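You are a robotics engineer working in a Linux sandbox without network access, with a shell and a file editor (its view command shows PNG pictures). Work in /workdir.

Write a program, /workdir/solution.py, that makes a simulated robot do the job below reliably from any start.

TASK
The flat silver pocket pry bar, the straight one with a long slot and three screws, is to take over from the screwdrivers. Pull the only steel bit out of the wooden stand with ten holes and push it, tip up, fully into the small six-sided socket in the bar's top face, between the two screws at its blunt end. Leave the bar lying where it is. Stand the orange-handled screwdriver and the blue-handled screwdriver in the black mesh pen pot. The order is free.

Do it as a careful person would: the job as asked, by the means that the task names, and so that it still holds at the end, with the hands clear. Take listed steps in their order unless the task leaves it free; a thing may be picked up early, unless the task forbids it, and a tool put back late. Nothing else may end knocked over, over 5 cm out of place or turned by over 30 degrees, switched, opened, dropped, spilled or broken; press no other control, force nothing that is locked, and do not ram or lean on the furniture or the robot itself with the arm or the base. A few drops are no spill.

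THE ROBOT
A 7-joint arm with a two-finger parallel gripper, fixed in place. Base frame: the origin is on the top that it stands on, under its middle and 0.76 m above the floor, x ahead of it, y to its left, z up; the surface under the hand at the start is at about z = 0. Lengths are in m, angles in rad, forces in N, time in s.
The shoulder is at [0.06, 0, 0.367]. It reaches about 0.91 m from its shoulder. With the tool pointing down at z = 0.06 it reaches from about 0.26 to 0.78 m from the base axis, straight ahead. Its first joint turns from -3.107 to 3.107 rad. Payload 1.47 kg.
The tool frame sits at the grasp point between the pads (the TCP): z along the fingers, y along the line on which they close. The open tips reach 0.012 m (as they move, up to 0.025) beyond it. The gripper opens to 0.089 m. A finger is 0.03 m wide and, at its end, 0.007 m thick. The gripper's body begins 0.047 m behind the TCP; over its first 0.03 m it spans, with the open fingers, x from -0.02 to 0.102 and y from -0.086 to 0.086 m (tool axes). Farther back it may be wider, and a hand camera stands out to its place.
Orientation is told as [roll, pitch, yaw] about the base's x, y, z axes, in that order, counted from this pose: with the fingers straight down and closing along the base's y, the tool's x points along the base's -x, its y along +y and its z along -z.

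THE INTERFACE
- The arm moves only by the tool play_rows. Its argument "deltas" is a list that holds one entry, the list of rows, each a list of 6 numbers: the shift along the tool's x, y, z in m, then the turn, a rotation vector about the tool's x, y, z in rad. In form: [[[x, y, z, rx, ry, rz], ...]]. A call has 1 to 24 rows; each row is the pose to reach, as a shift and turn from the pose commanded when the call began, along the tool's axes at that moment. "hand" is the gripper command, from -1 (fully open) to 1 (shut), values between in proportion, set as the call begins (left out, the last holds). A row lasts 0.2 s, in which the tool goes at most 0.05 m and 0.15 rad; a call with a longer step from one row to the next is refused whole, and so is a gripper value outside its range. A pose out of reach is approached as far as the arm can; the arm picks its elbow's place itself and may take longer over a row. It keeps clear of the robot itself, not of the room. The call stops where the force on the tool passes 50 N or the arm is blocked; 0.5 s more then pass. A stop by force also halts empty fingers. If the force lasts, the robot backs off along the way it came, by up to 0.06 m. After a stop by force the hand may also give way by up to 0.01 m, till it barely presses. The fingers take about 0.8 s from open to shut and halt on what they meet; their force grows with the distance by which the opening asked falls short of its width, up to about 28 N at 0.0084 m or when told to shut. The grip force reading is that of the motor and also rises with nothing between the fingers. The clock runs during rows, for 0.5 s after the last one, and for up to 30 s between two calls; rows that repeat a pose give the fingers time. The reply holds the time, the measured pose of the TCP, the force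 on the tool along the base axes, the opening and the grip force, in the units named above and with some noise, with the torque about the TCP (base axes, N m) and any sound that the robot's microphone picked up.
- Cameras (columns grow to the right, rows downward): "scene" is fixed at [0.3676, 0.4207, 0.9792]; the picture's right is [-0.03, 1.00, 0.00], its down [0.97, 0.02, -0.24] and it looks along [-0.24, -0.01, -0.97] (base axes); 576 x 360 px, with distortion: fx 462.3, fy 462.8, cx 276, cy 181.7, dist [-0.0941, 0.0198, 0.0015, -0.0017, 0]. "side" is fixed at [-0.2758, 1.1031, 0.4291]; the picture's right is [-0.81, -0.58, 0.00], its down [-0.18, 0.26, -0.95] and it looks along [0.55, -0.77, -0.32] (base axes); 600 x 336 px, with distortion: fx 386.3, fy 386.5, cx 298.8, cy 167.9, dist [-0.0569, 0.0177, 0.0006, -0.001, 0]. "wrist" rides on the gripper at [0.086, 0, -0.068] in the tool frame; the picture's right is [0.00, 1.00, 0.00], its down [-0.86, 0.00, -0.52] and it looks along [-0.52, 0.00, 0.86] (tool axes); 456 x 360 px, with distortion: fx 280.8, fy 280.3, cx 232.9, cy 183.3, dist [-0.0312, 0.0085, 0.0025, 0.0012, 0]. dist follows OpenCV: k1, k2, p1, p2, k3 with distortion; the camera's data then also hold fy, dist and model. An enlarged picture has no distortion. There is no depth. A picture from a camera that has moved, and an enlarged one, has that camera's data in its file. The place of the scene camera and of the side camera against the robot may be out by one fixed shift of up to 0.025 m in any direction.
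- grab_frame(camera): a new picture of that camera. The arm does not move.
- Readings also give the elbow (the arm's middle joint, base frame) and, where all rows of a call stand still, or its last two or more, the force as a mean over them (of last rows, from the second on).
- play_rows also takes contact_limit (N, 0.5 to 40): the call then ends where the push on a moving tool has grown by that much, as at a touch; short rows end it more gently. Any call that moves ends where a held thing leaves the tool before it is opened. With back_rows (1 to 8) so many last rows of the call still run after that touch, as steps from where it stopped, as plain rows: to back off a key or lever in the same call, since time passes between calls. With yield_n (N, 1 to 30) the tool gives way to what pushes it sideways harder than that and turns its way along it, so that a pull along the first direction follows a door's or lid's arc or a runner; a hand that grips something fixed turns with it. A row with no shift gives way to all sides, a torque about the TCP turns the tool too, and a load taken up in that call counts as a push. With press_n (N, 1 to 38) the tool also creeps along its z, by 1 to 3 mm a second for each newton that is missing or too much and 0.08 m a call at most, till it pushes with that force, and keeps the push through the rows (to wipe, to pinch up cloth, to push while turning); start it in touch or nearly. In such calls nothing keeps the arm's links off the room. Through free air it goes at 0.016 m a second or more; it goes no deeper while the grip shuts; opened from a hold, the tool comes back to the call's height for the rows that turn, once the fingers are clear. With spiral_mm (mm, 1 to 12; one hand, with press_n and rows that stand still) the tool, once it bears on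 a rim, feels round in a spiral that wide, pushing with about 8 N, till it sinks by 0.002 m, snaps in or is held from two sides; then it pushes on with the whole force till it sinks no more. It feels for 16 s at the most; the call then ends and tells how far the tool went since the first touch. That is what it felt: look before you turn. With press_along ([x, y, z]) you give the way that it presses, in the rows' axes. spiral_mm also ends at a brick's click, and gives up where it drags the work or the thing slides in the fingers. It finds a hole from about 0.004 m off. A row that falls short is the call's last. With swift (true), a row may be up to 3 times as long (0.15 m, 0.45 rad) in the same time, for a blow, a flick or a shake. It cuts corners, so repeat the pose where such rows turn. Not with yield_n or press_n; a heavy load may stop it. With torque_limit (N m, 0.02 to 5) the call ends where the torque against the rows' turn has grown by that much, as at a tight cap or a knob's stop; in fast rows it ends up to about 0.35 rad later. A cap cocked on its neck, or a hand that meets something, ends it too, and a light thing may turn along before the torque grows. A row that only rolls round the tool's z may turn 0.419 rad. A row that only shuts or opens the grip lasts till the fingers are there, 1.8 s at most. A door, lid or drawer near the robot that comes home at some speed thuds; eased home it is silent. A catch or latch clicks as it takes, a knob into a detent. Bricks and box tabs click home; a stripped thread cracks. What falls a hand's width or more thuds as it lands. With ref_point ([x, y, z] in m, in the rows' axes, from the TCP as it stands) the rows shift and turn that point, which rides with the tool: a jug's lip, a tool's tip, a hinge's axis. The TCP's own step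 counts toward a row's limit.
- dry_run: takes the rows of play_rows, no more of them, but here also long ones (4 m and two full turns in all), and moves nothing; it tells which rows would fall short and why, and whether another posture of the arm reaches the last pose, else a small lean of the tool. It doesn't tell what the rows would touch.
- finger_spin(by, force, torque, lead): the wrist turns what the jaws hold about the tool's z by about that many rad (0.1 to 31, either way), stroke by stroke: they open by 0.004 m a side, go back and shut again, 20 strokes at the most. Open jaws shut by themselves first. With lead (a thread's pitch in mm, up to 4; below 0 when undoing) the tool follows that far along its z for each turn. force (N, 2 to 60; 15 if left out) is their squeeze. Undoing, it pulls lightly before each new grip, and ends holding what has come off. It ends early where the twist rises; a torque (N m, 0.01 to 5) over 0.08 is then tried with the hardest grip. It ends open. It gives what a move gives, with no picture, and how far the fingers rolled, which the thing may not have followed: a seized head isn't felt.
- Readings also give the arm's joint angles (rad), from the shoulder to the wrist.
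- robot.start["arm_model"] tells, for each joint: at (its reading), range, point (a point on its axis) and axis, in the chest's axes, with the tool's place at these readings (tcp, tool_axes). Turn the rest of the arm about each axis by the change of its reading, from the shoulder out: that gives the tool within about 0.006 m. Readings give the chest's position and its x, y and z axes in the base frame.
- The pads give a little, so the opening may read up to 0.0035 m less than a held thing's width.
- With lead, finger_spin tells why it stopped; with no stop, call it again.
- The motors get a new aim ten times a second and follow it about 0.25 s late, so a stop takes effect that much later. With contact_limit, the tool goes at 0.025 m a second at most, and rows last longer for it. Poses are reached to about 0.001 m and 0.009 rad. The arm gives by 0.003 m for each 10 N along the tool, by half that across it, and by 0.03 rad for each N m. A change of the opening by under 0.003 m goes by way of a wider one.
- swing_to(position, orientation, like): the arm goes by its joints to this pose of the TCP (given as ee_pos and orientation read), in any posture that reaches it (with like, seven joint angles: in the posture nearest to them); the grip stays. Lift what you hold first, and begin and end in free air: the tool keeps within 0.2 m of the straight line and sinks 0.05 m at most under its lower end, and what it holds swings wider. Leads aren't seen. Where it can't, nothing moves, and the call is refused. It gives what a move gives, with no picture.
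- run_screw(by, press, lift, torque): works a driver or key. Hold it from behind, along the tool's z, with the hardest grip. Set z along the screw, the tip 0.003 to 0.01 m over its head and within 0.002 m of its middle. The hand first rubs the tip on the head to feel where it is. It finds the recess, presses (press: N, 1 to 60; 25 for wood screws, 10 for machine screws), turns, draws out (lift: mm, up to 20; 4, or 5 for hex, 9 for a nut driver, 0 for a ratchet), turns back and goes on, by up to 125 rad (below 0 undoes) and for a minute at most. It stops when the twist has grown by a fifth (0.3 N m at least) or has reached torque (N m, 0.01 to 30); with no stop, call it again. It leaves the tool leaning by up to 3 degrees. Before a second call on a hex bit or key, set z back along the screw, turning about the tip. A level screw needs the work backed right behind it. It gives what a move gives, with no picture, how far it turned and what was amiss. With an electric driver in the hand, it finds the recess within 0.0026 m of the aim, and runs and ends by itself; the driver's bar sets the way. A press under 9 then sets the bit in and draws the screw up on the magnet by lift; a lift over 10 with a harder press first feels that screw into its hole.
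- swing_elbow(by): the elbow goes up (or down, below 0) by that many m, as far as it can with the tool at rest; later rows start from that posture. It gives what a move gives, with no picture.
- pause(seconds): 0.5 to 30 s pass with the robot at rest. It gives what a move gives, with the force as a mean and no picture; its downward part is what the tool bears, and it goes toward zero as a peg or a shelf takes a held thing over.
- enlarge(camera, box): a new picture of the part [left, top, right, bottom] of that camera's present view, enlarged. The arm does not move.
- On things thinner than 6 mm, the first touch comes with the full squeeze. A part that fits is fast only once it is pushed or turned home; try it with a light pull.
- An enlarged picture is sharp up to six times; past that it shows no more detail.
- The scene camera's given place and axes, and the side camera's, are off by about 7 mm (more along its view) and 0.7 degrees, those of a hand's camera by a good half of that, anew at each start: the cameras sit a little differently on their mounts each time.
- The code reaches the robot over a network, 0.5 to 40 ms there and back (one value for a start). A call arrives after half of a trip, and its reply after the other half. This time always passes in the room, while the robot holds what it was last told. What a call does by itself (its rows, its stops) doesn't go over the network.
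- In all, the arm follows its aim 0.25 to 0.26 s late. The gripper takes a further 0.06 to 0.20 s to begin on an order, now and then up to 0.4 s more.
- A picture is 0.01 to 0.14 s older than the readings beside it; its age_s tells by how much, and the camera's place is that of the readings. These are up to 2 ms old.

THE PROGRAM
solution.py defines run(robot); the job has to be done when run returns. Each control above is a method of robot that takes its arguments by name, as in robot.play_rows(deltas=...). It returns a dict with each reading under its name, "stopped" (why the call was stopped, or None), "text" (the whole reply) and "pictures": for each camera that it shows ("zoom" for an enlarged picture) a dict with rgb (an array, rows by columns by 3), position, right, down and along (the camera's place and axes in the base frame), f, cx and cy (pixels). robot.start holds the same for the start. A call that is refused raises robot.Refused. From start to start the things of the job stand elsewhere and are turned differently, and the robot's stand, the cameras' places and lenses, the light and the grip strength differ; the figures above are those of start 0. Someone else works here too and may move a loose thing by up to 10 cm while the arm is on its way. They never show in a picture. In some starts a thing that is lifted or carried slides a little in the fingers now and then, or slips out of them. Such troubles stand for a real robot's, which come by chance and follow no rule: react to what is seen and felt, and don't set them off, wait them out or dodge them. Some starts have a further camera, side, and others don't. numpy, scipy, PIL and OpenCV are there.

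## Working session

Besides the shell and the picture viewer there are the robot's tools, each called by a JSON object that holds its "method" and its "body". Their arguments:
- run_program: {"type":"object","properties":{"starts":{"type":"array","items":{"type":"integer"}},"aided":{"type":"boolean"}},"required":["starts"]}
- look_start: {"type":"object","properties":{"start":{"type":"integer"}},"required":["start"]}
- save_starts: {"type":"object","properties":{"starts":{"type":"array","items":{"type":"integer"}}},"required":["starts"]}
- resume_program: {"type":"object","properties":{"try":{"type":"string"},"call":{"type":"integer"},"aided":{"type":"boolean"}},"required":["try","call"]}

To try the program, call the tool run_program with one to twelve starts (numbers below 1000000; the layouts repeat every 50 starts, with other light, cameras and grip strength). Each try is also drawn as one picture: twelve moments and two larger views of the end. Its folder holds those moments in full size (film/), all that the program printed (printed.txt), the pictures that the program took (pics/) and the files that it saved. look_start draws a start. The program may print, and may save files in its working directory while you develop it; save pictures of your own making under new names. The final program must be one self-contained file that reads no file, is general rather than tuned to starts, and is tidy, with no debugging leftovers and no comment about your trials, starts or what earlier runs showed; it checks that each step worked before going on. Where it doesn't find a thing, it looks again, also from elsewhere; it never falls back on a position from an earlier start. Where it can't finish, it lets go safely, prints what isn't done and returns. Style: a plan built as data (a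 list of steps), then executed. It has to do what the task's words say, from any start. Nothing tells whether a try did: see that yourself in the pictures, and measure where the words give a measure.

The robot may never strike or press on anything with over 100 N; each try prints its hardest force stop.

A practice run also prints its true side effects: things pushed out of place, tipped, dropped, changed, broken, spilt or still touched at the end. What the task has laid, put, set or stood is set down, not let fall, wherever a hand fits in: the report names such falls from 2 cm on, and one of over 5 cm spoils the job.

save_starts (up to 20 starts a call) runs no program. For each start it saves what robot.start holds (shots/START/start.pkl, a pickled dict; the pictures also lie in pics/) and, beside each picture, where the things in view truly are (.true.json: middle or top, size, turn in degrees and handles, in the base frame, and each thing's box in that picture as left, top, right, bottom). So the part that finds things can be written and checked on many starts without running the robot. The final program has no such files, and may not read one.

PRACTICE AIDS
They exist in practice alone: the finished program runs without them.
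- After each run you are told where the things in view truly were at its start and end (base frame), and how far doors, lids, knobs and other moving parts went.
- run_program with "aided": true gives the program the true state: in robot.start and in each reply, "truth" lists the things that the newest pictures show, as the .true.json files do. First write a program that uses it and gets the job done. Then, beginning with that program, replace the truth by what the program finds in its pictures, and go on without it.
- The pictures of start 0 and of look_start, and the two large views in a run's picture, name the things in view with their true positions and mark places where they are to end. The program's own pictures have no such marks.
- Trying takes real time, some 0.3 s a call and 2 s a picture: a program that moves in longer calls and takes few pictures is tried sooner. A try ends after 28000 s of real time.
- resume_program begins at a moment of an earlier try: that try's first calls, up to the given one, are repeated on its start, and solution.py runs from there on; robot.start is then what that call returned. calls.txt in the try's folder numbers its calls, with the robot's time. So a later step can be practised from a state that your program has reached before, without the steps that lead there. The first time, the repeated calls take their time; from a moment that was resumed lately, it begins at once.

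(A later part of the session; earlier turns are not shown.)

```bash
cd /workdir && cat src/40_eyes.py src/45_hand.py
```

```text
SURE = {"stand": 0.45, "bar": 0.43, "pot": 0.33, "orange": 0.42, "blue": 0.36}


class Eyes:
    """Takes pictures, and keeps the places of the things and the wrist camera's calibration up to date."""

    def __init__(self, arm, planner):
        self.arm, self.planner, self.things = arm, planner, planner.things
        self.lenses = {name: View(picture) for name, picture in arm.robot.start["pictures"].items()}
        self.mount = np.linalg.inv(arm.pose) @ self.lenses["wrist"].given
        self.corrections = {name: np.eye(4) for name in self.lenses}

    def shoot(self, points=None, camera="wrist"):
        """A new picture, enlarged round the given points."""
        lens, correction = self.lenses[camera], self.corrections[camera]
        half = middle = lens.size / 2
        if points is not None:
            uv = project(lens.K, (self.arm.pose @ self.mount if camera == "wrist" else lens.given) @ correction, points)
            half = half * np.clip((np.ptp(uv, axis=0) / lens.size).max(), 1 / 6, 1)
            middle = np.clip((uv.min(0) + uv.max(0)) / 2, half, lens.size - half)
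        window = np.rint(np.r_[middle - half, middle + half]).astype(int).tolist()
        return View(self.arm.robot.enlarge(camera=camera, box=window)["pictures"]["zoom"], correction)

    def in_sight(self, points, tool):
        """The share of the points that the wrist camera sees past the hand and its load, from a tool pose."""
        lens, camera = self.lenses["wrist"], self.mount @ self.corrections["wrist"]
        points = carry(np.linalg.inv(tool), points)
        inside = np.all(np.abs(project(lens.K, camera, points) / lens.size - 0.5) < 0.5, 1)
        hand = np.vstack([*hand_balls(self.arm.opening), self.planner.load])
        towards = hand[:, :3] - camera[:3, 3]
        along = unit(points - camera[:3, 3]) @ towards.T
        hidden = (along > 0.04) & ((towards ** 2).sum(1) - along ** 2 < (hand[:, 3] + 0.003) ** 2)
        return np.mean(inside & ~hidden.any(1))

    def look_at(self, point, distance=0.3, slant=0.0, yaw=None, aside=0.0, extent=None):
        """Point the wrist camera at a place; if possible at this slant from the vertical and tool yaw, with all of `extent` in sight."""
        paths, costs = [], []
        for angle, lean, far in product(np.arange(18) * np.pi / 9, (-0.12, 0.2, 0.54, 0.8), (1.0, 1.25)):
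            T = upright(np.zeros(3), angle) @ pose(np.zeros(3), turn([0, 1, 0], 0.54 - lean))
            T = shifted(T, point - carry(T @ self.mount, unit(np.array([aside, -0.12, 1.0])) * distance * far))
            paths.append([T])
            costs.append(abs(lean - 0.12 - slant) + (far - 1) + (0 if yaw is None else abs(wrap(angle - yaw)))
                         + (0 if extent is None else 5 * (1 - self.in_sight(extent, T))))
        self.planner.go(paths, costs, self.arm.opening, "look at a thing", margin=0.02, comfort=0.04)
        self.arm.rest()

    def confirm(self, name, guess, camera="wrist"):
        """Check a guess in an enlargement; notes the thing's pose if it is there."""
        view = self.shoot(SHAPES[name].extent(guess, 0.022), camera)
        score, fit = SHAPES[name].search(view, guess, 0.018, 0.001, 0.08)[0]
        if name == "bar" and score > 0.3:       # its outline alone does not tell its ends apart
            fits = [BAR_DETAILS.search(view, fit @ level([0, 0], 0, yaw), 0.018, 0.0006, 0.03)[0] for yaw in (0, np.pi)]
            detail, fit = max(fits, key=lambda fit: fit[0])
            score = np.sqrt(score * detail)
        if score > SURE[name]:
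            self.things[name] = fit
        return score > SURE[name]

    def spot(self, name, view, centre, radius, camera="wrist", count=2):
        """Search a wide picture for a thing, nearer places first."""
        fits = SHAPES[name].search(view, level(centre, LEVELS[name]), radius, 0.002, count=count)
        fits.sort(key=lambda fit: 0.3 * np.linalg.norm(fit[1][:2, 3] - centre[:2]) - fit[0])
        return any(score > 0.5 * SURE[name] and self.confirm(name, guess, camera) for score, guess in fits)

    def middle(self):
        """The middle of the work: among the things found, else where the scene camera looks."""
        if len(self.things) > 1:
            return np.mean([T[:3, 3] for T in self.things.values()], 0) * [1, 1, 0]
        camera = self.lenses["scene"].given
        return onto_level(camera[:3, 3], camera[:3, 3] + camera[:3, 2], 0.0)

    def survey(self, names):
        """Find things anywhere: with the scene camera, then with both cameras from several places of the arm."""
        missing = list(names)
        for offset in [None, np.zeros(3), *ring(0.16, 0, 4)]:
            if offset is not None:
                try:
                    self.look_at(self.middle() + offset, 0.45)
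                except Snag:
                    continue
            for camera in ("scene",) if offset is None else ("wrist", "scene"):
                view = self.shoot(camera=camera)
                missing = [name for name in missing if not self.spot(name, view, self.middle(), 0.44, camera, 5)]
                if not missing:
                    return
        raise Snag("not found: %s" % ", ".join(missing))

    def refresh(self, wanted):
        """Update all the things that the wrist camera has in view; tells whether the wanted one is among them."""
        view, seen = self.shoot(), set()
        for name, T in list(self.things.items()):
            if name == wanted or name in SHAPES and self.in_sight(SHAPES[name].extent(T), self.arm.pose) > 0.9:
                score, fit = SHAPES[name].search(view, T, 0.04, 0.0015, 0.1)[0]
                if score > SURE[name] and name != wanted:
                    self.things[name] = fit
                elif score > 0.7 * SURE[name] and self.confirm(name, fit) or self.spot(name, view, T[:3, 3], 0.14):
                    seen.add(name)
        return wanted in seen

    def inspect(self, name, **how):
        """Get a thing's exact pose from close by, wherever it has gone."""
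        for _ in range(3):
            if name in self.things:
                before = self.things[name]
                self.look_at(before[:3, 3], extent=SHAPES[name].extent(before, 0.008), **how)
                if not self.refresh(name):
                    how = dict(how, slant=0.4, yaw=bearing(-self.arm.pose[:3, 0]) + 2)
                elif self.in_sight(SHAPES[name].extent(self.things[name]), self.arm.pose) > 0.85:
                    return self.things[name]
                else:
                    continue
            self.survey([name])
        raise Snag("the %s is not to be seen clearly" % name)

    def holes(self):
        """An enlargement of the stand, with the score and the place of each of its holes."""
        view = self.shoot(SHAPES["stand"].extent(self.things["stand"], 0.012))
        score, stand = SHAPES["stand"].search(view, self.things["stand"], 0.016, 0.0012, 0.06)[0]
        if score < 0.8 * SURE["stand"]:
            raise Snag("the stand is not where it was")
        self.things["stand"] = stand
        fits = [HOLE.search(view, level(hole, STAND_TOP), 0.003, 0.0003)[0] for hole in carry(stand, STAND_HOLES)]
        return view, np.array([fit[0] for fit in fits]), np.array([fit[1][:3, 3] for fit in fits])

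    def align(self, tools, cameras):
        """Split the camera's offsets from the tool's readings into a part that turns with the hand and one that does not."""
        terms = np.vstack([np.c_[T[:3, :3], np.eye(3)[:, :2]] for T in tools])
        parts = np.linalg.lstsq(terms, (cameras - tools)[:, :3, 3].ravel(), rcond=None)[0]
        self.mount[:3, 3] = parts[:3]
        self.arm.bias[:2] += parts[3:]
        self.arm.note(self.arm.reply)

    def calibrate(self):
        """Correct the wrist camera's pose so that the stand's holes lie in the same places from every side."""
        rough = dict(self.things)
        centre = self.inspect("stand")[:3, 3]
        shift = centre - rough.get("stand", self.things["stand"])[:3, 3]
        if np.linalg.norm(shift) < 0.04:
            self.things.update({name: shifted(T, shift) for name, T in rough.items() if self.things[name] is T})
        sights, tools, yaw = [self.holes()], [self.arm.pose], bearing(-self.arm.pose[:3, 0])
        for side, distance, aside in ((-1, 0.22, -0.35), (0, 0.165, 0.0), (1, 0.22, 0.35)):
            self.look_at(centre, distance, 0.42, yaw + 2.1 * side, aside)
            sights.append(self.holes())
            tools.append(self.arm.pose)
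        given = np.array([view.given for view, _, _ in sights])
        self.align(np.array(tools), given)
        rays = np.array([carry(np.linalg.inv(view.camera), places) for view, _, places in sights])
        clear = np.array([scores > 0.75 * np.median(scores) for _, scores, _ in sights])[..., None]

        def correction(x):
            return pose(x[:3], Rotation.from_rotvec(x[3:]).as_matrix())

        def misfit(x):
            cameras = given @ correction(x)
            places = onto_level(cameras[:, None, :3, 3], carry(cameras, rays), STAND_TOP)
            mean = (places * clear).sum(0) / np.maximum(clear.sum(0), 1)
            return np.r_[(places - mean)[clear[..., 0], :2].ravel() / 0.00015, x[:3] / 0.004, x[3:] / 0.007]

        fit = least_squares(misfit, np.zeros(6), loss="soft_l1", x_scale=0.004)
        if clear.sum() < 20 or np.percentile(np.abs(fit.fun), 80) > 3:
            raise Snag("the views of the stand do not agree")
        self.corrections["wrist"] = correction(fit.x)
        self.holes()

    def star(self, tip, radius=0.003):
        """Look closely for an upright bit's star-shaped tip; gives its score and pose."""
        self.arm.rest()
        view = self.shoot(tip + ring(0.015, 0, 4))
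        return STAR.search(view, level(tip, tip[2]), radius, 0.00012)[0]

    def shows(self, shape, place, least, within=0.006):
        """Whether a new picture shows a shape where it is expected."""
        self.arm.rest()
        score, fit = shape.search(self.shoot(shape.extent(place, 2 * within)), place, within, 0.0007, 0.04)[0]
        return score > least and np.linalg.norm(fit[:3, 3] - place[:3, 3]) < within

    def socket(self, view):
        """The exact pose of the socket's mouth, if the view shows it; also updates the bar's."""
        score, end = BLUNT_END.search(view, self.things["bar"] @ pose(SOCKET, np.eye(3)), 0.007, 0.00025, 0.08)[0]
        if score < 0.25:
            return None
        score, mouth = MOUTH.search(view, end, 0.0006, 0.00012, 0.0)[0]
        socket = pose((mouth if score > 0.4 else end)[:3, 3], end[:3, :3])
        self.things["bar"] = socket @ pose(-SOCKET, np.eye(3))
        return socket

    def in_pot(self, name):
        """Whether a screwdriver stands in the pot, as seen from two sides; notes its pose if so."""
        pot = self.inspect("pot")
        options = product(np.arange(36) * np.pi / 18, (0.15, 0.3, 0.45, 0.6), (0, -0.5, 0.5), (0.028, 0.018))
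        drivers = np.array([leaning_driver(pot, side, lean, skew, neck=neck) for side, lean, skew, neck in options])
        handles = carry(drivers, np.outer(np.linspace(-0.078, -0.022, 8), [1, 0, 0]))
        yaw, scores = bearing(-self.arm.pose[:3, 0]), []
        for side in (-1, 1):
            self.look_at(pot[:3, 3] + 0.03 * UP, 0.26, 0.42, yaw + side * 1.2)
            scores.append(self.shoot(handles.reshape(-1, 3)).stands_out(COLOURS[name], handles, 0.012).mean(1))
        best = np.sum(scores, 0).argmax()
        log('in pot', name, np.round(np.array(scores)[:, best], 2), mm(drivers[best][:3, 3]), np.round(drivers[best][:3, 0], 2), _T.get(_NAMES[name]))  # dev
        if min(score[best] for score in scores) < 0.15:
            return False
        self.things[name + " in pot"] = drivers[best]
        return True

    def ground(self, origin, through, height):
        """Where a line of sight comes to a height over the stand, the bar or the table."""
        for name, half in (("stand", (0.064, 0.028)), ("bar", (0.078, 0.009))):
            point = onto_level(origin, through, LEVELS[name] + height)
            if np.all(np.abs(carry(np.linalg.inv(self.things[name]), point)[:2]) < half):
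                return point
        return onto_level(origin, through, height)

    def loose_bit(self, place):
        """What is most like the bit in an enlargement round a place: its score, whether it lies or stands, and its pose."""
        view = self.shoot(place + ring(0.025, 0, 4))
        axis, foot = (self.ground(view.camera[:3, 3], place, height) for height in (BIT_RADIUS, 0.0))
        _, lying = LYING_BIT.search(view, level(axis, axis[2]), 0.018, 0.0005)[0]
        clear, lying = LYING_BIT.search(view, lying, 0.001, 0.0004, 0.05)[0]
        x, y, _ = carry(np.linalg.inv(self.things["bar"]) @ lying, BIT_MIDDLE)
        if BAR_SLOT[0, 0] < x < BAR_SLOT[1, 0] and abs(y) < BAR_SLOT[2, 1]:     # the bar carries bits of its own
            clear = 0.0
        tips = [STAR.search(view, shifted(T, BIT_LENGTH * UP), 0.0015, 0.00012)[0]
                for _, T in UPRIGHT_BIT.search(view, level(foot, foot[2]), 0.018, 0.0003, count=3)]
        finds = [(clear, "lying bit", lying)] + [(score, "upright bit", shifted(tip, -BIT_LENGTH * UP)) for score, tip in tips]
        best = max(finds, key=lambda find: find[0]); t = _T.get('size fifteen star bit', {})  # dev
        log('RES loose %.2f' % best[0], best[1], mm(middle_of(*best[1:])), 'true', t.get('centre'), t.get('foot_top_z'))  # dev
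        return max(finds, key=lambda find: find[0])

    def sight_bit(self, place, yaw=0.0):
        """Look closely for the loose bit from up to four sides; notes its pose once two views agree on it."""
        earlier = []
        for side in np.array([0.5, -0.5, 0, 1]) * np.pi:
            self.look_at(place, 0.17, 0.25, yaw + side, extent=place + ring(0.015, 0, 6))
            score, name, fit = self.loose_bit(place)
            for other_score, other_name, other in earlier:
                if name == other_name and score + other_score > 0.9 and np.linalg.norm((fit - other)[:3, 3]) < 0.004:
                    between = np.average([fit[:3, 3], other[:3, 3]], 0, [score ** 3, other_score ** 3])
                    self.things[name] = pose(between, (fit if score > other_score else other)[:3, :3])
                    return True
            earlier.append((score, name, fit))
            if len(earlier) > 1 and max(find[0] for find in earlier) < 0.36:
                break
        return False

    def specks(self, centre):
        """Places round a centre where a new picture shows something small and light on the bare table."""
        view, parts = self.shoot(), []
        for name, T in self.things.items():
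            shapes = [HANDLES[name], SHAFT] if name in HANDLES else [SHAPES[name]] if name in SHAPES else []
            parts += [np.vstack([top, top * [1, 1, 0]]) for top in (shape.extent(T, 0.003) for shape in shapes)]
        table = view.cover(centre + ring(0.16, 0, 16)) & ~view.cover(*parts)
        return [onto_level(view.camera[:3, 3], point, BIT_RADIUS) for point in view.specks(table, 3)]

    def comb(self, near):
        """Search the table and the tops of the stand and the bar for the loose bit, nearer places first; notes its pose."""
        grid = near * [1, 1, 0] + np.array([(x, y, 0) for x, y in product(np.arange(-3, 4) * 0.14, repeat=2)])
        stops = [(tile, []) for tile in [near * [1, 1, 0], *grid[self.planner.outside(grid) < 0.1]]]
        for name, across in (("stand", (-0.014, 0.014)), ("bar", (0.0,))):
            places = carry(self.things[name], [(x, y, BIT_RADIUS) for x in (-0.05, -0.017, 0.017, 0.05) for y in across])
            stops.append((places.mean(0), list(places)))
        stops.sort(key=lambda stop: np.linalg.norm(stop[0] - near) + 0.05 * bool(stop[1]))
        for i, (centre, places) in enumerate(stops):
            with suppress(Snag):
                self.look_at(centre, 0.2 if places else 0.25, 0.2, bearing(-self.arm.pose[:3, 0]) + (2.5 if i == 1 else 0))
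                finds = sorted(map(self.loose_bit, places or self.specks(centre)), key=lambda find: -find[0])
                if any(score > 0.33 and self.sight_bit(middle_of(name, T), bearing(T[:3, 0])) for score, name, T in finds[:2]):
                    return True
        return False


HOLDS = {       # the good grips on a lying thing first, then those that only serve to move it
    "lying bit": [Hold([LYING_BIT_GRIP], LYING_BIT, 0.002), Hold(BIT_GRIPS, LYING_BIT, 0.002), Hold(END_GRIPS, LYING_BIT, 0.0)],
    **{name: [Hold(POT_GRIPS, handle, 0.003), Hold(HANDLE_GRIPS, handle, 0.003), Hold(SHAFT_GRIPS, SHAFT, 0.003),
              Hold(SHAFT_GRIPS, SHAFT, 0.0)] for name, handle in HANDLES.items()},
}


class Hand:
    """Picks things up, keeps track of what is held, and puts it down again."""

    def __init__(self, arm, planner, eyes):
        self.arm, self.planner, self.eyes, self.things = arm, planner, eyes, planner.things
        self.held = None
        self.left_at = None     # where the last thing left the fingers

    def note(self, held):
        self.held = held
        self.planner.load = placed(held.pose, BULK[held.name]) if held else np.zeros((0, 4))

    def hold(self, name, grip):
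        """Shut the fingers on a thing, and check the width between them."""
        self.arm.grip(0)
        if not grip.widths[0] < self.arm.opening < grip.widths[1]:
            raise Snag("the fingers did not get the %s" % name)
        inside = np.linalg.inv(self.arm.pose) @ self.things.pop(name)
        inside[1, 3] = np.linalg.inv(grip.pose)[1, 3]
        self.note(Held(name, inside, grip))

    def lost(self):
        return self.arm.opening < self.held.grip.widths[0]

    def check(self):
        if self.lost():
            raise Snag("the %s slipped out of the fingers" % self.held.name)

    def release(self, name, place):
        """Let go of the held thing, which then goes by a name at a pose, and draw the fingers back."""
        self.arm.grip(self.held.grip.opening)
        self.things[name], self.left_at = place, place[:3, 3]
        self.note(None)
        self.arm.move(approach(self.arm.pose)[0], 0.008)

    def descend(self, target):
        """Go through what should be free air."""
        self.arm.touch(target, 0.008, 4.0)
        if np.linalg.norm(self.arm.offset(target)[:3]) > 0.003:
            raise Snag("the way is not free")

    def ways_to(self, name, hold):
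        """The arguments for planning a grip on a thing; earlier grips are preferred."""
        paths = [approach(self.things[name] @ grip.pose) for grip in hold.grips]
        return dict(paths=paths, costs=np.linspace(0, 0.6, len(paths)), opening=hold.grips[0].opening,
                    without=(name,), margin=hold.margin)

    def fetch(self, name, sight):
        """Pick a lying thing up by a good grip; if it lies badly for that, first move it and `sight` it anew."""
        good = HOLDS[name][0]
        hold = next((hold for hold in HOLDS[name] if self.planner.rank(**self.ways_to(name, hold))), good)
        if hold is not good:
            self.take(name, hold)
            self.put_down()
            sight(name)
        self.take(name, good)

    def take(self, name, hold):
        self.arm.grip(hold.grips[0].opening)
        grip = hold.grips[self.planner.go(what="the %s" % name, **self.ways_to(name, hold))]
        if not self.eyes.shows(hold.part, self.things[name], 0.2):
            raise Snag("the %s is not where it was" % name)
        target = self.things[name] @ grip.pose
        if name == "lying bit":     # so thin that the finger tips have to feel for the ground
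            self.descend(shifted(target, -0.003 * target[:3, 2]))
            self.arm.grip(grip.widths[1] + 0.003)
            self.arm.touch(shifted(self.arm.pose, -0.008 * UP), 0.0006)
            self.arm.rise(0.0005)
        else:
            self.descend(target)
        self.hold(name, grip)
        self.arm.rise(0.045, 0.005)
        self.check()

    def free_spots(self, name, height):
        """Poses in the work area at which a thing lies clear of the others, and their costs."""
        here = carry(self.arm.pose, self.held.pose[:3, 3])
        grid = self.eyes.middle()[:2] + np.array(list(product(np.arange(-0.24, 0.25, 0.03), repeat=2)))
        spots = np.array([level(xy, height, yaw) for xy in grid[self.planner.outside(grid) < 0] for yaw in np.arange(12) * np.pi / 6])
        centres, others = carry(spots, BULK[name][:, :3]), self.planner.obstacles()
        gaps = np.min([(cdist(centres[:, i, :2], others[:, :2]) - others[:, 3]).min(1) - radius
                       for i, radius in enumerate(BULK[name][:, 3])], 0)
        gaps = np.minimum(gaps, 0.02 - self.planner.outside(centres).max(1))
        costs = 30 * np.maximum(0.04 - gaps, 0) + np.linalg.norm(spots[:, :3, 3] - here, axis=1)
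        best = [i for i in np.argsort(costs)[:700] if gaps[i] > 0.01]
        return spots[best], costs[best]

    def set_down(self, places, costs, **limits):
        """Bring the held thing to the best of several poses, feeling for the ground; gives that pose."""
        paths = [[shifted(T @ np.linalg.inv(self.held.pose), height * UP) for height in (0.045, 0.02, 0)] for T in places]
        index = self.planner.go(paths, costs, self.held.grip.opening, "a place for the %s" % self.held.name, **limits)
        self.check()
        self.descend(paths[index][1])
        self.arm.touch(shifted(paths[index][2], -0.025 * UP), 0.001)
        log('RES set down', self.held.name, mm(self.arm.pose[:3, 3] - paths[index][2][:3, 3]), self.arm.reply['wrist_force'], self.arm.reply['wrist_torque'])  # dev
        self.check()
        return places[index]

    def put_down(self):
        """Put the held thing on a free spot of the table, placed well for its next grip."""
        grip, height = RESTING[self.held.name]
        spots, costs = self.free_spots(self.held.name, height)
        self.planner.load = np.zeros((0, 4))
        handy = self.planner.rank([approach(spot @ grip.pose) for spot in spots], costs, grip.opening)
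        self.note(self.held)
        self.release(self.held.name, self.set_down([spots[i] for _, i, _ in handy], [cost for cost, _, _ in handy]))

    def recover(self):
        """After a snag: get clear of the table, with nothing in the hand."""
        self.arm.rest()
        if self.held and not self.lost():
            load = placed(self.arm.pose, self.planner.load)
            height = POT_HEIGHT + 0.02 if self.held.name in COLOURS and self.arm.pose[2, 3] > 0.09 else 0.04
            self.arm.rise(max(0.0, height - (load[:, 2] - load[:, 3]).min()), 0.008)
            with suppress(Snag):
                return self.put_down()
            if not self.lost():
                self.arm.touch(shifted(self.arm.pose, -0.3 * UP), 0.003)
        if self.held:
            place = self.arm.pose @ self.held.pose
            self.left_at = place[:3, 3]
            if self.held.name in LEVELS:
                self.things[self.held.name] = level(self.left_at, DRIVER_AXIS, bearing(place[:3, 0]))
            self.note(None)
        if self.arm.pose[2, 3] < 0.2:
            self.arm.grip(min(self.arm.opening + 0.012, FULL_OPEN))
            self.arm.move(approach(self.arm.pose)[1], 0.008)
            self.arm.rise(0.05)
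```

```bash
cd /workdir && cat src/50_job.py src/55_plan.py dev/wrap.py dev/pull.py dev/drop.py dev/g.sh dev/ed.py
```

```text
class Job:
    """The actions and checks that the plan is made of."""

    def __init__(self, robot):
        self.arm, self.things = Arm(robot), {}
        self.planner = Planner(self.arm, self.things)
        self.eyes = Eyes(self.arm, self.planner)
        self.hand = Hand(self.arm, self.planner, self.eyes)
        self.found, self.calibrated = False, False
        self.placed = set()     # things that have been brought to their goals

    # ---- getting ready

    def find_things(self):
        try:
            self.eyes.survey([name for name in SHAPES if name not in self.things and name not in self.placed])
            self.found = True
        finally:
            self.mark_area()

    def mark_area(self):
        """The table between the things of the job is taken to be free of clutter."""
        if self.things and self.hand.left_at is None:
            ends = np.vstack([SHAPES[name].extent(T, 0.015) for name, T in self.things.items() if name in SHAPES])
            self.planner.area = ConvexHull(ends[:, :2]).equations

    def things_found(self):
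        return self.found

    def calibrate(self):
        self.eyes.calibrate()
        self.mark_area()
        self.calibrated = True

    def camera_calibrated(self):
        return self.calibrated

    # ---- the bit

    def find_bit(self):
        """The bit is where it was last seen, in the stand, or else somewhere near where it left the fingers."""
        self.arm.grip(UPRIGHT_BIT_GRIP.opening)
        self.eyes.inspect("bar", distance=0.25)
        near = self.eyes.middle() if self.hand.left_at is None else self.hand.left_at
        for name in {"lying bit", "upright bit"} & set(self.things):
            near = self.things[name][:3, 3]
            with suppress(Snag):
                return self.sight_bit(name)
        if not (self.find_bit_in_stand() or self.eyes.comb(near)):
            raise Snag("the bit is not to be seen")

    def sight_bit(self, name):
        guess = self.things.pop(name)
        if not self.eyes.sight_bit(middle_of(name, guess), bearing(guess[:3, 0])) or name not in self.things:
            raise Snag("the bit is not where it was")

    def stand_bit_up(self):
        """If the bit lies, pick it up from above and turn the hand level to stand it on the stand's top."""
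        if "lying bit" in self.things:
            self.hand.fetch("lying bit", self.sight_bit)
            stance = self.hand.set_down(*bit_stances(self.things["stand"]), margin=0.001, comfort=0.008)
            self.hand.release("upright bit", level(stance[:3, 3], STAND_TOP, bearing(stance[:3, 1]) + np.pi / 2))
            self.arm.rise(0.06)
            self.sight_bit("upright bit")

    def find_bit_in_stand(self):
        self.eyes.inspect("stand", distance=0.19, slant=0.42)
        _, clear, holes = self.eyes.holes()
        for hole in holes[np.argsort(clear)[:2]]:
            score, star = self.eyes.star(hole + (BIT_LENGTH - BIT_SUNK) * UP, 0.0015)
            if score > 0.38:
                self.things["upright bit"] = shifted(star, -BIT_LENGTH * UP)
                return True
        return False

    def take_bit(self):
        """Grip the upright bit across its flats, and lift it."""
        for _ in range(3):
            bit = self.things.pop("upright bit")
            paths = [approach(bit @ level([0, 0], 0, k * np.pi / 3) @ UPRIGHT_BIT_GRIP.pose) for k in range(6)]
            index = self.planner.go(paths, np.zeros(6), UPRIGHT_BIT_GRIP.opening, "the bit", without=("stand", "bar"))
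            self.hand.descend(paths[index][1])
            score, star = self.eyes.star(carry(bit, BIT_LENGTH * UP))
            if score < 0.3:
                raise Snag("the bit is not where it was")
            yaw = bearing(-self.arm.pose[:3, 0])
            twist = wrap(bearing(star[:3, 0]) - yaw, np.pi / 3)
            self.things["upright bit"] = bit = level(star[:3, 3], bit[2, 3], yaw + twist)
            if abs(twist) < 0.15:
                break
            self.arm.rise(0.03)
        target = bit @ UPRIGHT_BIT_GRIP.pose
        self.hand.descend(shifted(target, 0.003 * UP))
        self.arm.aim(FINGER_REACH * UP, bit[:3, 3], 0.0005)
        if self.arm.touch(shifted(self.arm.pose, (target[2, 3] - 0.0005 - self.arm.pose[2, 3]) * UP)):
            self.arm.rise(0.0006)
        self.hand.hold("upright bit", UPRIGHT_BIT_GRIP)
        self.placed.discard("bit")
        self.arm.rest()
        tip, _ = self.held_bit(self.eyes.shoot(carry(self.arm.pose @ self.hand.held.pose, ring(0.015, BIT_LENGTH, 4))))
        if tip is not None:
            self.hand.note(self.hand.held._replace(pose=frame(tip[:3, 3] + BIT_LENGTH * UP, [-1, 0, 0], -UP)))
        self.arm.rise(0.012, 0.003)
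        self.arm.rise(0.045 - carry(self.arm.pose, self.hand.held.pose[:3, 3])[2], 0.008)
        self.hand.check()

    def held_bit(self, view):
        """The pose of the held bit's tip, if it is seen, and the place of its foot, in the tool frame."""
        tool = self.arm.pose
        score, tip = STAR.search(view, tool @ self.hand.held.pose @ level([0, 0], BIT_LENGTH), 0.0025, 0.0001)[0]
        below = tool @ pose(carry(np.linalg.inv(tool), tip[:3, 3]) + BIT_LENGTH * UP, np.diag([1.0, -1, -1]))
        clear, foot = FOOT.search(view, below, 0.0012, 0.0001)[0]
        tip, foot = np.linalg.inv(tool) @ tip, carry(np.linalg.inv(tool), (foot if clear > 0.3 else below)[:3, 3])
        log('held bit %.2f %.2f' % (score, clear), mm(tip[:3, 3]), mm(foot), 'phase %.1f' % np.degrees(wrap(bearing(tip[:3, 0]), np.pi / 3)))  # dev
        return tip if score > 0.25 else None, foot

    def go_to_socket(self):
        """Carry the bit over the socket; gives the way, in the bar's frame, in which it is to slide into it."""
        bar, foot = self.things["bar"], self.hand.held.pose[:3, 3]
        mouth, paths, costs, ways = carry(bar, SOCKET), [], [], []
        for (way, cost), side in product(SLIDE_WAYS, (-1, 1)):
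            ahead = bar[:3, :3] @ heading(way)
            yaw = bearing(ahead) + side * np.pi / 2
            paths.append([bit_pose(mouth + height * UP, foot, yaw, ahead, tilt)
                          for height, tilt in ((0.036, 0), (0.018, 0), (0.005, ENTRY_TILT), (SOCKET_FLOOR - BAR_TOP, 0))])
            costs.append(cost)
            ways.append(heading(way))
        return ways[self.planner.go(paths, costs, self.arm.opening, "the socket", without=("bar",))]

    def sight_socket(self, way):
        """Hold the bit just over the socket and look at both; gives the socket's pose, the bit's foot and the tool's yaw for it."""
        bar, inside = self.things["bar"], self.hand.held.pose
        yaw = bearing(-self.arm.pose[:3, 0])
        yaw += wrap(bearing(bar[:3, :3] @ way) + np.pi / 2 - yaw, np.pi)
        self.hand.descend(bit_pose(carry(bar, SOCKET) + 0.018 * UP, inside[:3, 3], yaw))
        self.arm.rest()
        self.hand.check()
        view = self.eyes.shoot(np.vstack([carry(bar, SOCKET + ring(0.02, 0, 8)), carry(self.arm.pose @ inside, ring(0.005, BIT_LENGTH, 4))]))
        tip, foot = self.held_bit(view)
        if tip is None or np.linalg.norm((tip[:3, 3] - inside[:3, 3])[:2]) > 0.0012:
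            raise Snag("the bit has shifted in the fingers")
        socket = self.eyes.socket(view)
        if socket is None:
            return None, foot, yaw
        twist = wrap(bearing((self.arm.pose @ tip)[:3, 0]) - bearing(-self.arm.pose[:3, 0]), np.pi / 3)
        yaw += wrap(bearing(socket[:3, :3] @ way) + np.pi / 2 - yaw, np.pi)
        return socket, foot, yaw - (twist if abs(twist) > 0.08 else 0)

    def insert_bit(self):
        way, home = self.go_to_socket(), None
        self.hand.check()
        self.placed.add("bit")
        for _ in range(5):
            self.hand.check()
            socket, foot, yaw = self.sight_socket(way)
            if socket is None:
                self.arm.rise(0.03)
                self.eyes.inspect("bar", distance=0.22)
                way, home = self.go_to_socket(), None
                continue
            home = socket[:3, 3] if home is None else home
            if self.slide_in(socket[:3, 3], socket[:3, :3] @ way, foot, yaw, home):
                return self.hand.release("bar", level(home, BAR_TOP, bearing(socket[:3, 0])) @ pose(-SOCKET, np.eye(3)))
            self.arm.rise(0.008, 0.002)
        raise Snag("the bit did not go into the socket")

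    def slide_in(self, mouth, ahead, foot, yaw, home):
        """Slide the tilted bit along the bar till its foot's edge drops into the socket, right it and push it home."""
        side, start = np.cross(UP, ahead), mouth - 0.0028 * ahead

        def depth():
            return mouth[2] - carry(self.arm.pose, foot)[2]

        def glide(shift, rotation, force, rows=12):
            R = self.arm.pose[:3, :3]
            self.arm.play([np.r_[shift @ R, rotation @ R] * (i + 1) / rows for i in range(rows)],
                          press_n=force, press_along=(-UP @ R).tolist(), ref_point=foot.tolist())
            log('RES glide', mm(np.array([ahead, side, UP]) @ (carry(self.arm.pose, foot) - mouth)), np.round(rotation, 2), force)  # dev
            self.hand.check()

        self.arm.reach(bit_pose(start + 0.008 * UP, foot, yaw, ahead, ENTRY_TILT), 0.005)
        self.arm.reach(bit_pose(start + 0.003 * UP, foot, yaw, ahead, ENTRY_TILT), 0.003)
        self.arm.aim(foot, start, 0.0005, 5)
        self.arm.touch(shifted(self.arm.pose, -0.004 * UP), 0.0005, 1.5)
        log('RES touch', mm(np.array([ahead, side, UP]) @ (carry(self.arm.pose, foot) - mouth)), 'cos %.1f' % (ahead @ self.things['bar'][:3, 0]))  # dev
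        glide(0.0045 * ahead, 0 * side, 1, 24)
        for _ in range(2):
            if depth() < 0.0005:
                glide(0.0015 * ahead, 0 * side, 1)
        for _ in range(3):
            glide((0.0006 if depth() < 0.002 else 0) * ahead, -ENTRY_TILT / 3 * side, 2)
        for twist in (0.06, -0.12, 0.06):
            if 0.0005 < depth() < 0.004:
                glide(0 * ahead, twist * UP, 4, 8)
        if depth() < 0.0015:
            return False
        glide(0 * ahead, 0 * side, 12, 8)
        if depth() < 0.005:
            return False
        self.arm.play(np.zeros((4, 6)), press_n=1)
        glide((home - carry(self.arm.pose, foot)) * [1, 1, 0], 0 * side, 1)
        return True

    def bit_offset(self):
        """How far the bit's tip is seen, at a slant, from where it is when the bit is fully in the socket."""
        self.arm.grip(0.03)
        bar = self.eyes.inspect("bar", distance=0.22)
        paths = [[upright(carry(bar, SOCKET) + 0.07 * UP, bearing(bar[:3, 0]) + side * np.pi / 2 + skew)]
                 for skew in (0, -0.6, 0.6) for side in (-1, 1)]
        self.planner.go(paths, [0, 0, 1, 1, 1, 1], self.arm.opening, "the socket")
        self.arm.rest()
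        view = self.eyes.shoot(carry(bar, SOCKET + np.vstack([ring(0.022, 0, 8), ring(0.006, BIT_LENGTH, 4)])))
        socket = self.eyes.socket(view)
        if socket is None:
            return np.inf
        tip = level(socket[:3, 3], SOCKET_FLOOR + BIT_LENGTH)
        score, star = STAR.search(view, tip, 0.005, 0.00012)[0]
        log('RES seated %.2f' % score, mm((star - tip)[:3, 3] @ self.arm.pose[:3, :3]), _T.get('size fifteen star bit', {}).get('foot_top_z'))  # dev
        return np.linalg.norm((star - tip)[:3, 3]) if score > 0.35 else np.inf

    def press_bit(self):
        """Push on the bit's tip with a finger tip, from above the socket."""
        finger, mouth = np.array([0, 0.004, FINGER_REACH]), carry(self.things["bar"], SOCKET)
        self.arm.grip(0)
        self.arm.aim(finger, mouth, 0.001)
        if self.arm.touch(shifted(self.arm.pose, (0.024 - carry(self.arm.pose, finger)[2]) * UP), 0.002):
            self.arm.play(np.zeros((8, 6)), press_n=12)
        self.arm.rise(0.04, 0.008)

    def bit_seated(self):
        """Whether the bit is fully in the socket; one that stands proud is first pushed home."""
        offset = self.bit_offset() if "bit" in self.placed else np.inf
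        if SEATED < offset < 0.006:
            self.press_bit()
            offset = self.bit_offset()
        return offset <= SEATED

    # ---- the screwdrivers

    def sight_driver(self, name):
        self.eyes.inspect(name, distance=0.27)

    def take_driver(self, name):
        self.eyes.inspect("pot")
        self.sight_driver(name)
        self.placed.discard(name)
        self.things.pop(name + " in pot", None)
        self.hand.fetch(name, self.sight_driver)

    def stand_driver(self, name):
        """Lower the held screwdriver into the pot, tip first, till it stands on the floor."""
        for _ in range(3):
            pot = self.things["pot"]
            paths, costs = pot_paths(pot, self.hand.held.pose)
            _, entry, _, end = paths[self.planner.go(paths, costs, self.hand.held.grip.opening, "the pot", margin=0.001, comfort=0.006)]
            self.hand.check()
            if self.eyes.shows(RIM, pot, 0.25):
                break
            moved = (self.eyes.inspect("pot", aside=0.35) - pot)[:3, 3]
            self.things.update({other: shifted(T, moved) for other, T in self.things.items() if other.endswith(" in pot")})
        else:
            raise Snag("the pot is not to be seen clearly")
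        self.eyes.shows(HANDLES[name], self.arm.pose @ self.hand.held.pose, 0)  # dev
        self.arm.reach(entry, 0.015)
        self.hand.check()
        self.placed.add(name)
        self.arm.touch(shifted(end, 0.012 * UP), 0.005, 3.0)
        if self.arm.pose[2, 3] > end[2, 3] + 0.03:
            raise Snag("the %s screwdriver met something on its way into the pot" % name)
        self.arm.touch(shifted(self.arm.pose, (end[2, 3] - 0.012 - self.arm.pose[2, 3]) * UP), 0.001, 2.0)
        log('RES floor', mm(self.arm.pose[:3, 3] - end[:3, 3]), 'elev %.0f' % np.degrees(np.arcsin(-end[2, 2])))  # dev
        self.hand.check()
        if self.arm.pose[2, 3] < end[2, 3] - POT_FLOOR / 2 and not self.eyes.shows(RIM, pot, 0.2, 0.015):
            raise Snag("the pot is not where it was")
        self.hand.release(name + " in pot", end @ self.hand.held.pose)

    def driver_stands(self, name):
        if name not in self.placed or not self.eyes.in_pot(name):
            return False
        self.things.pop(name, None)
        return True

    def withdraw(self):
        """Take the hand well clear of the work."""
        self.arm.rise(max(0.0, 0.26 - self.arm.pose[2, 3]))


PLAN = [
    Step("find the things", [Job.find_things], Job.things_found, ()),
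    Step("calibrate the wrist camera", [Job.calibrate], Job.camera_calibrated, ()),
    Step("seat the bit in the pry bar's socket", [Job.find_bit, Job.stand_bit_up, Job.take_bit, Job.insert_bit], Job.bit_seated, ()),
    Step("stand the orange screwdriver in the pot", [Job.take_driver, Job.stand_driver], Job.driver_stands, ("orange",)),
    Step("stand the blue screwdriver in the pot", [Job.take_driver, Job.stand_driver], Job.driver_stands, ("blue",)),
]
TRIES = 3       # of a step, before the other steps get their turn
ROUNDS = 4


def perform(job, step, actions):
    """Run actions of a step and give the last one's result; after a snag the hand is emptied and drawn clear."""
    snags = (Snag, job.arm.robot.Refused)
    try:
        return [action(job, *step.subject) for action in actions][-1]
    except snags as snag:
        print("%s: %s" % (step.title, snag))
        with suppress(*snags):
            job.hand.recover()
        return False


def attempt(job, step):
    """Do a step till its check holds; tells whether it does."""
    for _ in range(TRIES):
        perform(job, step, step.actions)
        if perform(job, step, [step.check]):
            return True
    return False


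def run(robot):
    job = Job(robot)
    undone = PLAN
    for _ in range(ROUNDS):
        for step in undone:
            attempt(job, step)
        undone = [step for step in PLAN if not perform(job, step, [step.check])]
        if not undone:
            break
    job.withdraw()
    for step in undone:
        print("Not done: %s" % step.title)


# ---------------------------------------------------------------- development only
import pickle, time, functools
_T = {}; _N = [0]; _LOG = open('log.txt', 'w'); _t0 = time.time(); _VIEWS = []
_NAMES = {'stand': 'bit stand', 'bar': 'pocket pry bar', 'pot': 'pen pot', 'orange': 'cross screwdriver', 'blue': 'flat screwdriver'}
def log(*a):
    print('%4.0fs #%d' % (time.time() - _t0, _N[0]), *a, file=_LOG, flush=True)
def mm(v): return np.round(np.asarray(v) * 1000, 1).tolist()
def _truth(o):
    for t in o.get('truth') or []: _T[t['name']] = t
class Spy:
    def __init__(s, r): s.r = r; s.start = r.start; s.Refused = r.Refused; _truth(r.start)
    def __getattr__(s, k):
        def call(**kw):
            try: o = getattr(s.r, k)(**kw)
            except s.Refused as e: log('REFUSED', k, e); raise
            _truth(o)
            if k == 'enlarge': _N[0] += 1; s.last = o['pictures']['zoom']; s.truth = o.get('truth')
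            elif k != 'dry_run':
                log('  ', k, {a: b for a, b in kw.items() if a in ('hand', 'contact_limit', 'press_n', 'spiral_mm')}, 't=%.1f' % o['clock'], mm(o['ee_pos']), 'w=%.1f' % (o['opening'] * 1000), 'F', o.get('mean force', o['wrist_force']), (o['stopped'] or '')[:90], *[l for l in o['text'].split('\n') if 'sound' in l or 'hear' in l])
            return o
        return call
_shoot = Eyes.shoot
def shoot(self, points=None, camera='wrist'):
    v = _shoot(self, points, camera); r = self.arm.robot
    p = dict(r.last); cv2.imwrite('v%03d.png' % _N[0], p.pop('rgb')[..., ::-1])
    _VIEWS.append(dict(n=_N[0], pic=p, camera=camera, correction=self.corrections[camera].copy(), tool=self.arm.pose, things=dict(self.things), truth=r.truth, caller=__import__('sys')._getframe(1).f_code.co_name))
    pickle.dump(_VIEWS, open('views.pkl', 'wb')); v.n = _N[0]; v.name = camera
    return v
Eyes.shoot = shoot
_search = Shape.search
def search(self, view, plane, radius, pitch, swing=np.pi, count=1):
    fits = _search(self, view, plane, radius, pitch, swing, count)
    name = ([k for k, v in SHAPES.items() if v is self] + ['H' + k for k, v in HANDLES.items() if v is self] + [k for k, v in globals().items() if v is self])[0]
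    if name not in ('HOLE', 'UPRIGHT_BIT') and radius != 0.001:
        t = _T.get(_NAMES.get(name))
        if name == 'UPRIGHT_BIT': t = _T.get('size fifteen star bit')
        if name == 'LYING_BIT' and 'size fifteen star bit' in _T: b = _T['size fifteen star bit']; t = dict(centre=b['centre'] - 0.0125 * heading(np.radians(b['yaw'])))
        log('S', name, getattr(view, 'name', ''), getattr(view, 'n', ''), 'r=%g p=%g' % (radius, pitch), *['| %.2f %s %.1f%s' % (s, mm(F[:3, 3]), np.degrees(bearing(F[:3, 0])), ' err %s' % mm(F[:2, 3] - t['centre'][:2]) if t else '') for s, F in fits[:3]])
    return fits
Shape.search = search
_init = Snag.__init__
def snag(self, *a): _init(self, *a); log('SNAG', *a)
Snag.__init__ = snag
_run = run
def run(robot):
    try: _run(Spy(robot))
    finally: print('real %.0fs, %d pictures' % (time.time() - _t0, _N[0]))
_slide = Job.slide_in
def slide_in(self, mouth, ahead, foot, yaw, home):
    ok = _slide(self, mouth, ahead, foot, yaw, home)
    def state(tag):
        F = self.arm.rest(1.5); self.eyes.shoot(carry(self.things['bar'], SOCKET + ring(0.03, 0, 8)))
        g = lambda n, k: _T.get(n, {}).get(k)
        log('RES', tag, 'z %.1f' % (1000 * carry(self.arm.pose, foot)[2]), np.round(F, 2), 'bit', g('size fifteen star bit', 'centre'), g('size fifteen star bit', 'yaw'), 'socket', g('pry bar side socket', 'top'), g('pry bar side socket', 'yaw'), 'screw', g('socket-end screw', 'centre'), self.arm.reply['text'][-60:] if 'heard' in self.arm.reply['text'] else '')
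    for force in (0, 25):
        if force: self.arm.play(np.zeros((14, 6)), press_n=force); state('pressed'); self.arm.play(np.zeros((8, 6)), press_n=1)
        state('in')
        for k in range(2):
            self.arm.rise(0.0025, 0.0005); state('pull')
        self.arm.play(np.zeros((14, 6)), press_n=3)
    return ok
Job.slide_in = slide_in
PLAN[:] = PLAN[:3]


# dev: let the bit fall on purpose, once, somewhere between the stand and the socket
_go_to_socket = Job.go_to_socket
def go_to_socket(self):
    if not getattr(self, 'dropped', 0):
        self.dropped = 1
        rng = np.random.default_rng(int(abs(self.things['bar'][0, 3]) * 100) + 7 * DROP_SEED)
        a, b = self.arm.pose[:3, 3], carry(self.things['bar'], SOCKET)
        t = rng.uniform(0.25, 0.85)
        self.arm.move(shifted(self.arm.pose, (b - a) * [1, 1, 0] * t))
        log('RES drop at', t, mm(self.arm.pose[:3, 3]))
        if DROP_MOVING:
            d = heading(rng.uniform(0, 6.28)) @ self.arm.pose[:3, :3]
            self.arm.play([np.r_[d * 0.02 * (i + 1), 0, 0, 0] for i in range(3)], hand=0.6)
        else:
            self.arm.grip(0.015)
        self.arm.grip(0)
        self.hand.check()
    return _go_to_socket(self)
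Job.go_to_socket = go_to_socket
PLAN[:] = PLAN[:3]
#!/bin/bash
# g.sh run pattern [width]
for d in /workdir/runs/$1*; do echo "== $(basename $d)"; grep -E "$2" $d/log.txt | sed -e "s/ wrist [0-9]* / /; s/p=0.000[0-9]* //; s/{'name.*//" | cut -c1-${3:-130}; done
def sub(f,a,b,cnt=1):
    f='/workdir/'+f; s=open(f).read(); assert a in s,(f,a); open(f,'w').write(s.replace(a,b,cnt))
def between(f,a,b,new):
    f='/workdir/'+f; s=open(f).read(); i=s.index(a); j=s.index(b,i) if b else len(s); open(f,'w').write(s[:i]+new+s[j:])
```

```bash
cd /workdir && dev/g.sh 029 'SNAG|RES' 150 | head -80
```

```text
== 029_start14
  81s #21 SNAG the upright bit slipped out of the fingers
 109s #30 RES loose 0.23 lying bit [296.9, 443.3, 3.2] true [0.288, 0.28, 0.022] [0.019, 0.025]
 115s #31 RES loose 0.32 lying bit [185.6, 332.8, 3.2] true [0.288, 0.28, 0.022] [0.019, 0.025]
 121s #32 RES loose 0.27 lying bit [209.9, 349.7, 3.2] true [0.288, 0.28, 0.022] [0.019, 0.025]
 130s #34 RES loose 0.39 lying bit [257.9, 218.8, 3.2] true [0.288, 0.28, 0.022] [0.019, 0.025]
 135s #35 RES loose 0.29 lying bit [152.5, 358.4, 3.2] true [0.288, 0.28, 0.022] [0.019, 0.025]
 141s #36 RES loose 0.27 lying bit [203.9, 382.4, 3.2] true [0.288, 0.28, 0.022] [0.019, 0.025]
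 148s #37 RES loose 0.39 lying bit [261.2, 229.5, 22.2] true [0.288, 0.28, 0.022] [0.019, 0.025]
 156s #38 RES loose 0.37 lying bit [258.2, 232.3, 3.2] true [0.288, 0.28, 0.022] [0.019, 0.025]
 164s #39 RES loose 0.42 lying bit [250.0, 222.9, 3.2] true [0.288, 0.28, 0.022] [0.019, 0.025]
 172s #40 RES loose 0.37 lying bit [265.2, 232.2, 3.2] true [0.262, 0.263, 0.022] [0.019, 0.025]
 179s #41 RES loose 0.39 lying bit [259.6, 231.3, 22.2] true [0.262, 0.263, 0.022] [0.019, 0.025]
 185s #42 RES loose 0.33 lying bit [240.0, 250.6, 22.2] true [0.262, 0.263, 0.022] [0.019, 0.025]
 190s #43 RES loose 0.34 lying bit [270.2, 280.9, 22.2] true [0.262, 0.263, 0.022] [0.019, 0.025]
 197s #44 RES loose 0.34 lying bit [270.0, 280.8, 22.2] true [0.262, 0.263, 0.022] [0.019, 0.025]
 203s #45 RES loose 0.33 lying bit [309.6, 294.9, 22.2] true [0.262, 0.263, 0.022] [0.019, 0.025]
 209s #46 RES loose 0.31 lying bit [282.6, 299.7, 22.2] true [0.262, 0.263, 0.022] [0.019, 0.025]
 216s #47 RES loose 0.35 lying bit [330.3, 301.4, 22.2] true [0.262, 0.263, 0.022] [0.019, 0.025]
 221s #48 RES loose 0.38 lying bit [309.4, 319.9, 22.2] true [0.262, 0.263, 0.022] [0.019, 0.025]
 230s #49 RES loose 0.35 lying bit [263.6, 228.3, 22.2] true [0.262, 0.263, 0.022] [0.019, 0.025]
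 238s #50 RES loose 0.34 lying bit [262.9, 228.5, 22.2] true [0.262, 0.263, 0.022] [0.019, 0.025]
 245s #51 RES loose 0.37 lying bit [312.1, 322.8, 22.2] true [0.262, 0.263, 0.022] [0.019, 0.025]
 253s #52 RES loose 0.39 lying bit [313.6, 322.1, 22.2] true [0.262, 0.263, 0.022] [0.019, 0.025]
 260s #53 RES loose 0.36 lying bit [315.8, 323.1, 22.2] true [0.262, 0.263, 0.022] [0.019, 0.025]
 268s #54 RES loose 0.38 lying bit [310.7, 321.3, 22.2] true [0.262, 0.263, 0.022] [0.019, 0.025]
 277s #56 RES loose 0.27 lying bit [219.9, 267.1, 3.2] true [0.262, 0.263, 0.022] [0.019, 0.025]
 283s #57 RES loose 0.23 lying bit [32.0, 270.0, 3.2] true [0.262, 0.263, 0.022] [0.019, 0.025]
 288s #58 RES loose 0.24 lying bit [126.4, 434.0, 3.2] true [0.262, 0.263, 0.022] [0.019, 0.025]
 296s #60 RES loose 0.22 upright bit [357.0, 216.7, 12.5] true [0.262, 0.263, 0.022] [0.019, 0.025]
 301s #61 RES loose 0.23 lying bit [320.5, 212.1, 3.2] true [0.262, 0.263, 0.022] [0.019, 0.025]
 309s #63 RES loose 0.24 lying bit [181.6, 398.8, 3.2] true [0.262, 0.263, 0.022] [0.019, 0.025]
 315s #64 RES loose 0.31 lying bit [176.8, 498.3, 3.2] true [0.262, 0.263, 0.022] [0.019, 0.025]
 320s #65 RES loose 0.26 upright bit [411.6, 501.8, 12.5] true [0.262, 0.263, 0.022] [0.019, 0.025]
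 328s #67 RES loose 0.24 upright bit [479.9, 248.0, 12.5] true [0.262, 0.263, 0.022] [0.019, 0.025]
 334s #68 RES loose 0.23 upright bit [559.9, 346.1, 12.5] true [0.262, 0.263, 0.022] [0.019, 0.025]
 339s #69 RES loose 0.31 lying bit [540.1, 210.4, 3.2] true [0.262, 0.263, 0.022] [0.019, 0.025]
 347s #71 RES loose 0.26 lying bit [518.3, 176.9, 3.2] true [0.262, 0.263, 0.022] [0.019, 0.025]
 352s #72 RES loose 0.19 lying bit [536.2, 186.0, 3.2] true [0.262, 0.263, 0.022] [0.019, 0.025]
 357s #73 RES loose 0.28 lying bit [329.4, 127.6, 3.2] true [0.262, 0.263, 0.022] [0.019, 0.025]
 366s #75 RES loose 0.29 lying bit [513.6, 354.4, 3.2] true [0.262, 0.263, 0.022] [0.019, 0.025]
 372s #76 RES loose 0.30 lying bit [392.4, 586.5, 3.2] true [0.262, 0.263, 0.022] [0.019, 0.025]
 378s #77 RES loose 0.27 lying bit [553.5, 508.4, 3.2] true [0.262, 0.263, 0.022] [0.019, 0.025]
 385s #78 RES loose 0.23 upright bit [448.4, 283.9, 22.0] true [0.262, 0.263, 0.022] [0.019, 0.025]
 391s #79 RES loose 0.24 upright bit [448.4, 283.8, 22.0] true [0.262, 0.263, 0.022] [0.019, 0.025]
 397s #80 RES loose 0.23 upright bit [485.0, 318.1, 22.0] true [0.262, 0.263, 0.022] [0.019, 0.025]
 404s #81 RES loose 0.23 upright bit [519.5, 354.2, 22.0] true [0.262, 0.263, 0.022] [0.019, 0.025]
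 414s #83 RES loose 0.24 lying bit [190.2, -98.3, 3.2] true [0.262, 0.263, 0.022] [0.019, 0.025]
 419s #84 RES loose 0.22 upright bit [442.7, 27.2, 12.5] true [0.262, 0.263, 0.022] [0.019, 0.025]
 425s #85 RES loose 0.27 upright bit [346.8, 28.5, 12.5] true [0.262, 0.263, 0.022] [0.019, 0.025]
 435s #87 RES loose 0.31 lying bit [714.3, 269.0, 3.2] true [0.262, 0.263, 0.022] [0.019, 0.025]
 441s #88 RES loose 0.29 lying bit [625.3, 288.4, 3.2] true [0.262, 0.263, 0.022] [0.019, 0.025]
 446s #89 RES loose 0.36 lying bit [672.2, 275.9, 3.2] true [0.262, 0.263, 0.022] [0.019, 0.025]
 454s #90 RES loose 0.33 lying bit [665.4, 269.0, 3.2] true [0.262, 0.263, 0.022] [0.019, 0.025]
 463s #91 RES loose 0.29 lying bit [663.8, 265.8, 3.2] true [0.262, 0.263, 0.022] [0.019, 0.025]
 472s #93 RES loose 0.26 upright bit [552.6, 34.5, 12.5] true [0.262, 0.263, 0.022] [0.019, 0.025]
 478s #94 RES loose 0.23 lying bit [455.8, 99.0, 3.2] true [0.262, 0.263, 0.022] [0.019, 0.025]
 485s #95 RES loose 0.24 upright bit [367.5, 110.8, 12.5] true [0.262, 0.263, 0.022] [0.019, 0.025]
 493s #97 RES loose 0.37 lying bit [696.4, 107.3, 3.2] true [0.262, 0.263, 0.022] [0.019, 0.025]
 499s #98 RES loose 0.39 lying bit [678.7, 116.5, 3.2] true [0.262, 0.263, 0.022] [0.019, 0.025]
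 505s #99 RES loose 0.30 lying bit [578.3, 43.2, 3.2] true [0.262, 0.263, 0.022] [0.019, 0.025]
 512s #100 RES loose 0.31 lying bit [683.0, 118.0, 3.2] true [0.262, 0.263, 0.022] [0.019, 0.025]
 521s #101 RES loose 0.37 lying bit [681.9, 119.6, 3.2] true [0.262, 0.263, 0.022] [0.019, 0.025]
 530s #102 RES loose 0.39 lying bit [679.9, 117.6, 3.2] true [0.262, 0.263, 0.022] [0.019, 0.025]
 538s #103 RES loose 0.32 lying bit [683.3, 120.5, 3.2] true [0.262, 0.263, 0.022] [0.019, 0.025]
 545s #104 RES loose 0.40 lying bit [699.9, 109.5, 3.2] true [0.262, 0.263, 0.022] [0.019, 0.025]
 553s #105 RES loose 0.34 lying bit [696.3, 107.0, 3.2] true [0.262, 0.263, 0.022] [0.019, 0.025]
 561s #106 RES loose 0.35 lying bit [701.6, 107.3, 3.2] true [0.262, 0.263, 0.022] [0.019, 0.025]
 568s #107 RES loose 0.34 lying bit [699.4, 110.3, 3.2] true [0.262, 0.263, 0.022] [0.019, 0.025]
 577s #109 RES loose 0.28 lying bit [595.4, 336.4, 3.2] true [0.262, 0.263, 0.022] [0.019, 0.025]
 582s #110 RES loose 0.25 lying bit [451.2, 305.4, 3.2] true [0.262, 0.263, 0.022] [0.019, 0.025]
 588s #111 RES loose 0.23 upright bit [454.7, 343.0, 12.5] true [0.262, 0.263, 0.022] [0.019, 0.025]
 598s #113 RES loose 0.37 lying bit [609.4, -78.9, 3.2] true [0.262, 0.263, 0.022] [0.019, 0.025]
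 604s #114 RES loose 0.25 lying bit [570.2, 30.5, 3.2] true [0.262, 0.263, 0.022] [0.019, 0.025]
 611s #115 RES loose 0.35 lying bit [630.3, -54.7, 3.2] true [0.262, 0.263, 0.022] [0.019, 0.025]
 618s #116 RES loose 0.32 lying bit [606.1, -65.8, 3.2] true [0.262, 0.263, 0.022] [0.019, 0.025]
 627s #117 RES loose 0.29 lying bit [603.9, -62.7, 3.2] true [0.262, 0.263, 0.022] [0.019, 0.025]
 636s #118 RES loose 0.37 lying bit [633.9, -41.6, 3.2] true [0.262, 0.263, 0.022] [0.019, 0.025]
 645s #119 RES loose 0.34 lying bit [609.6, -58.8, 3.2] true [0.262, 0.263, 0.022] [0.019, 0.025]
 652s #120 RES loose 0.32 lying bit [624.0, -51.3, 3.2] true [0.262, 0.263, 0.022] [0.019, 0.025]
```

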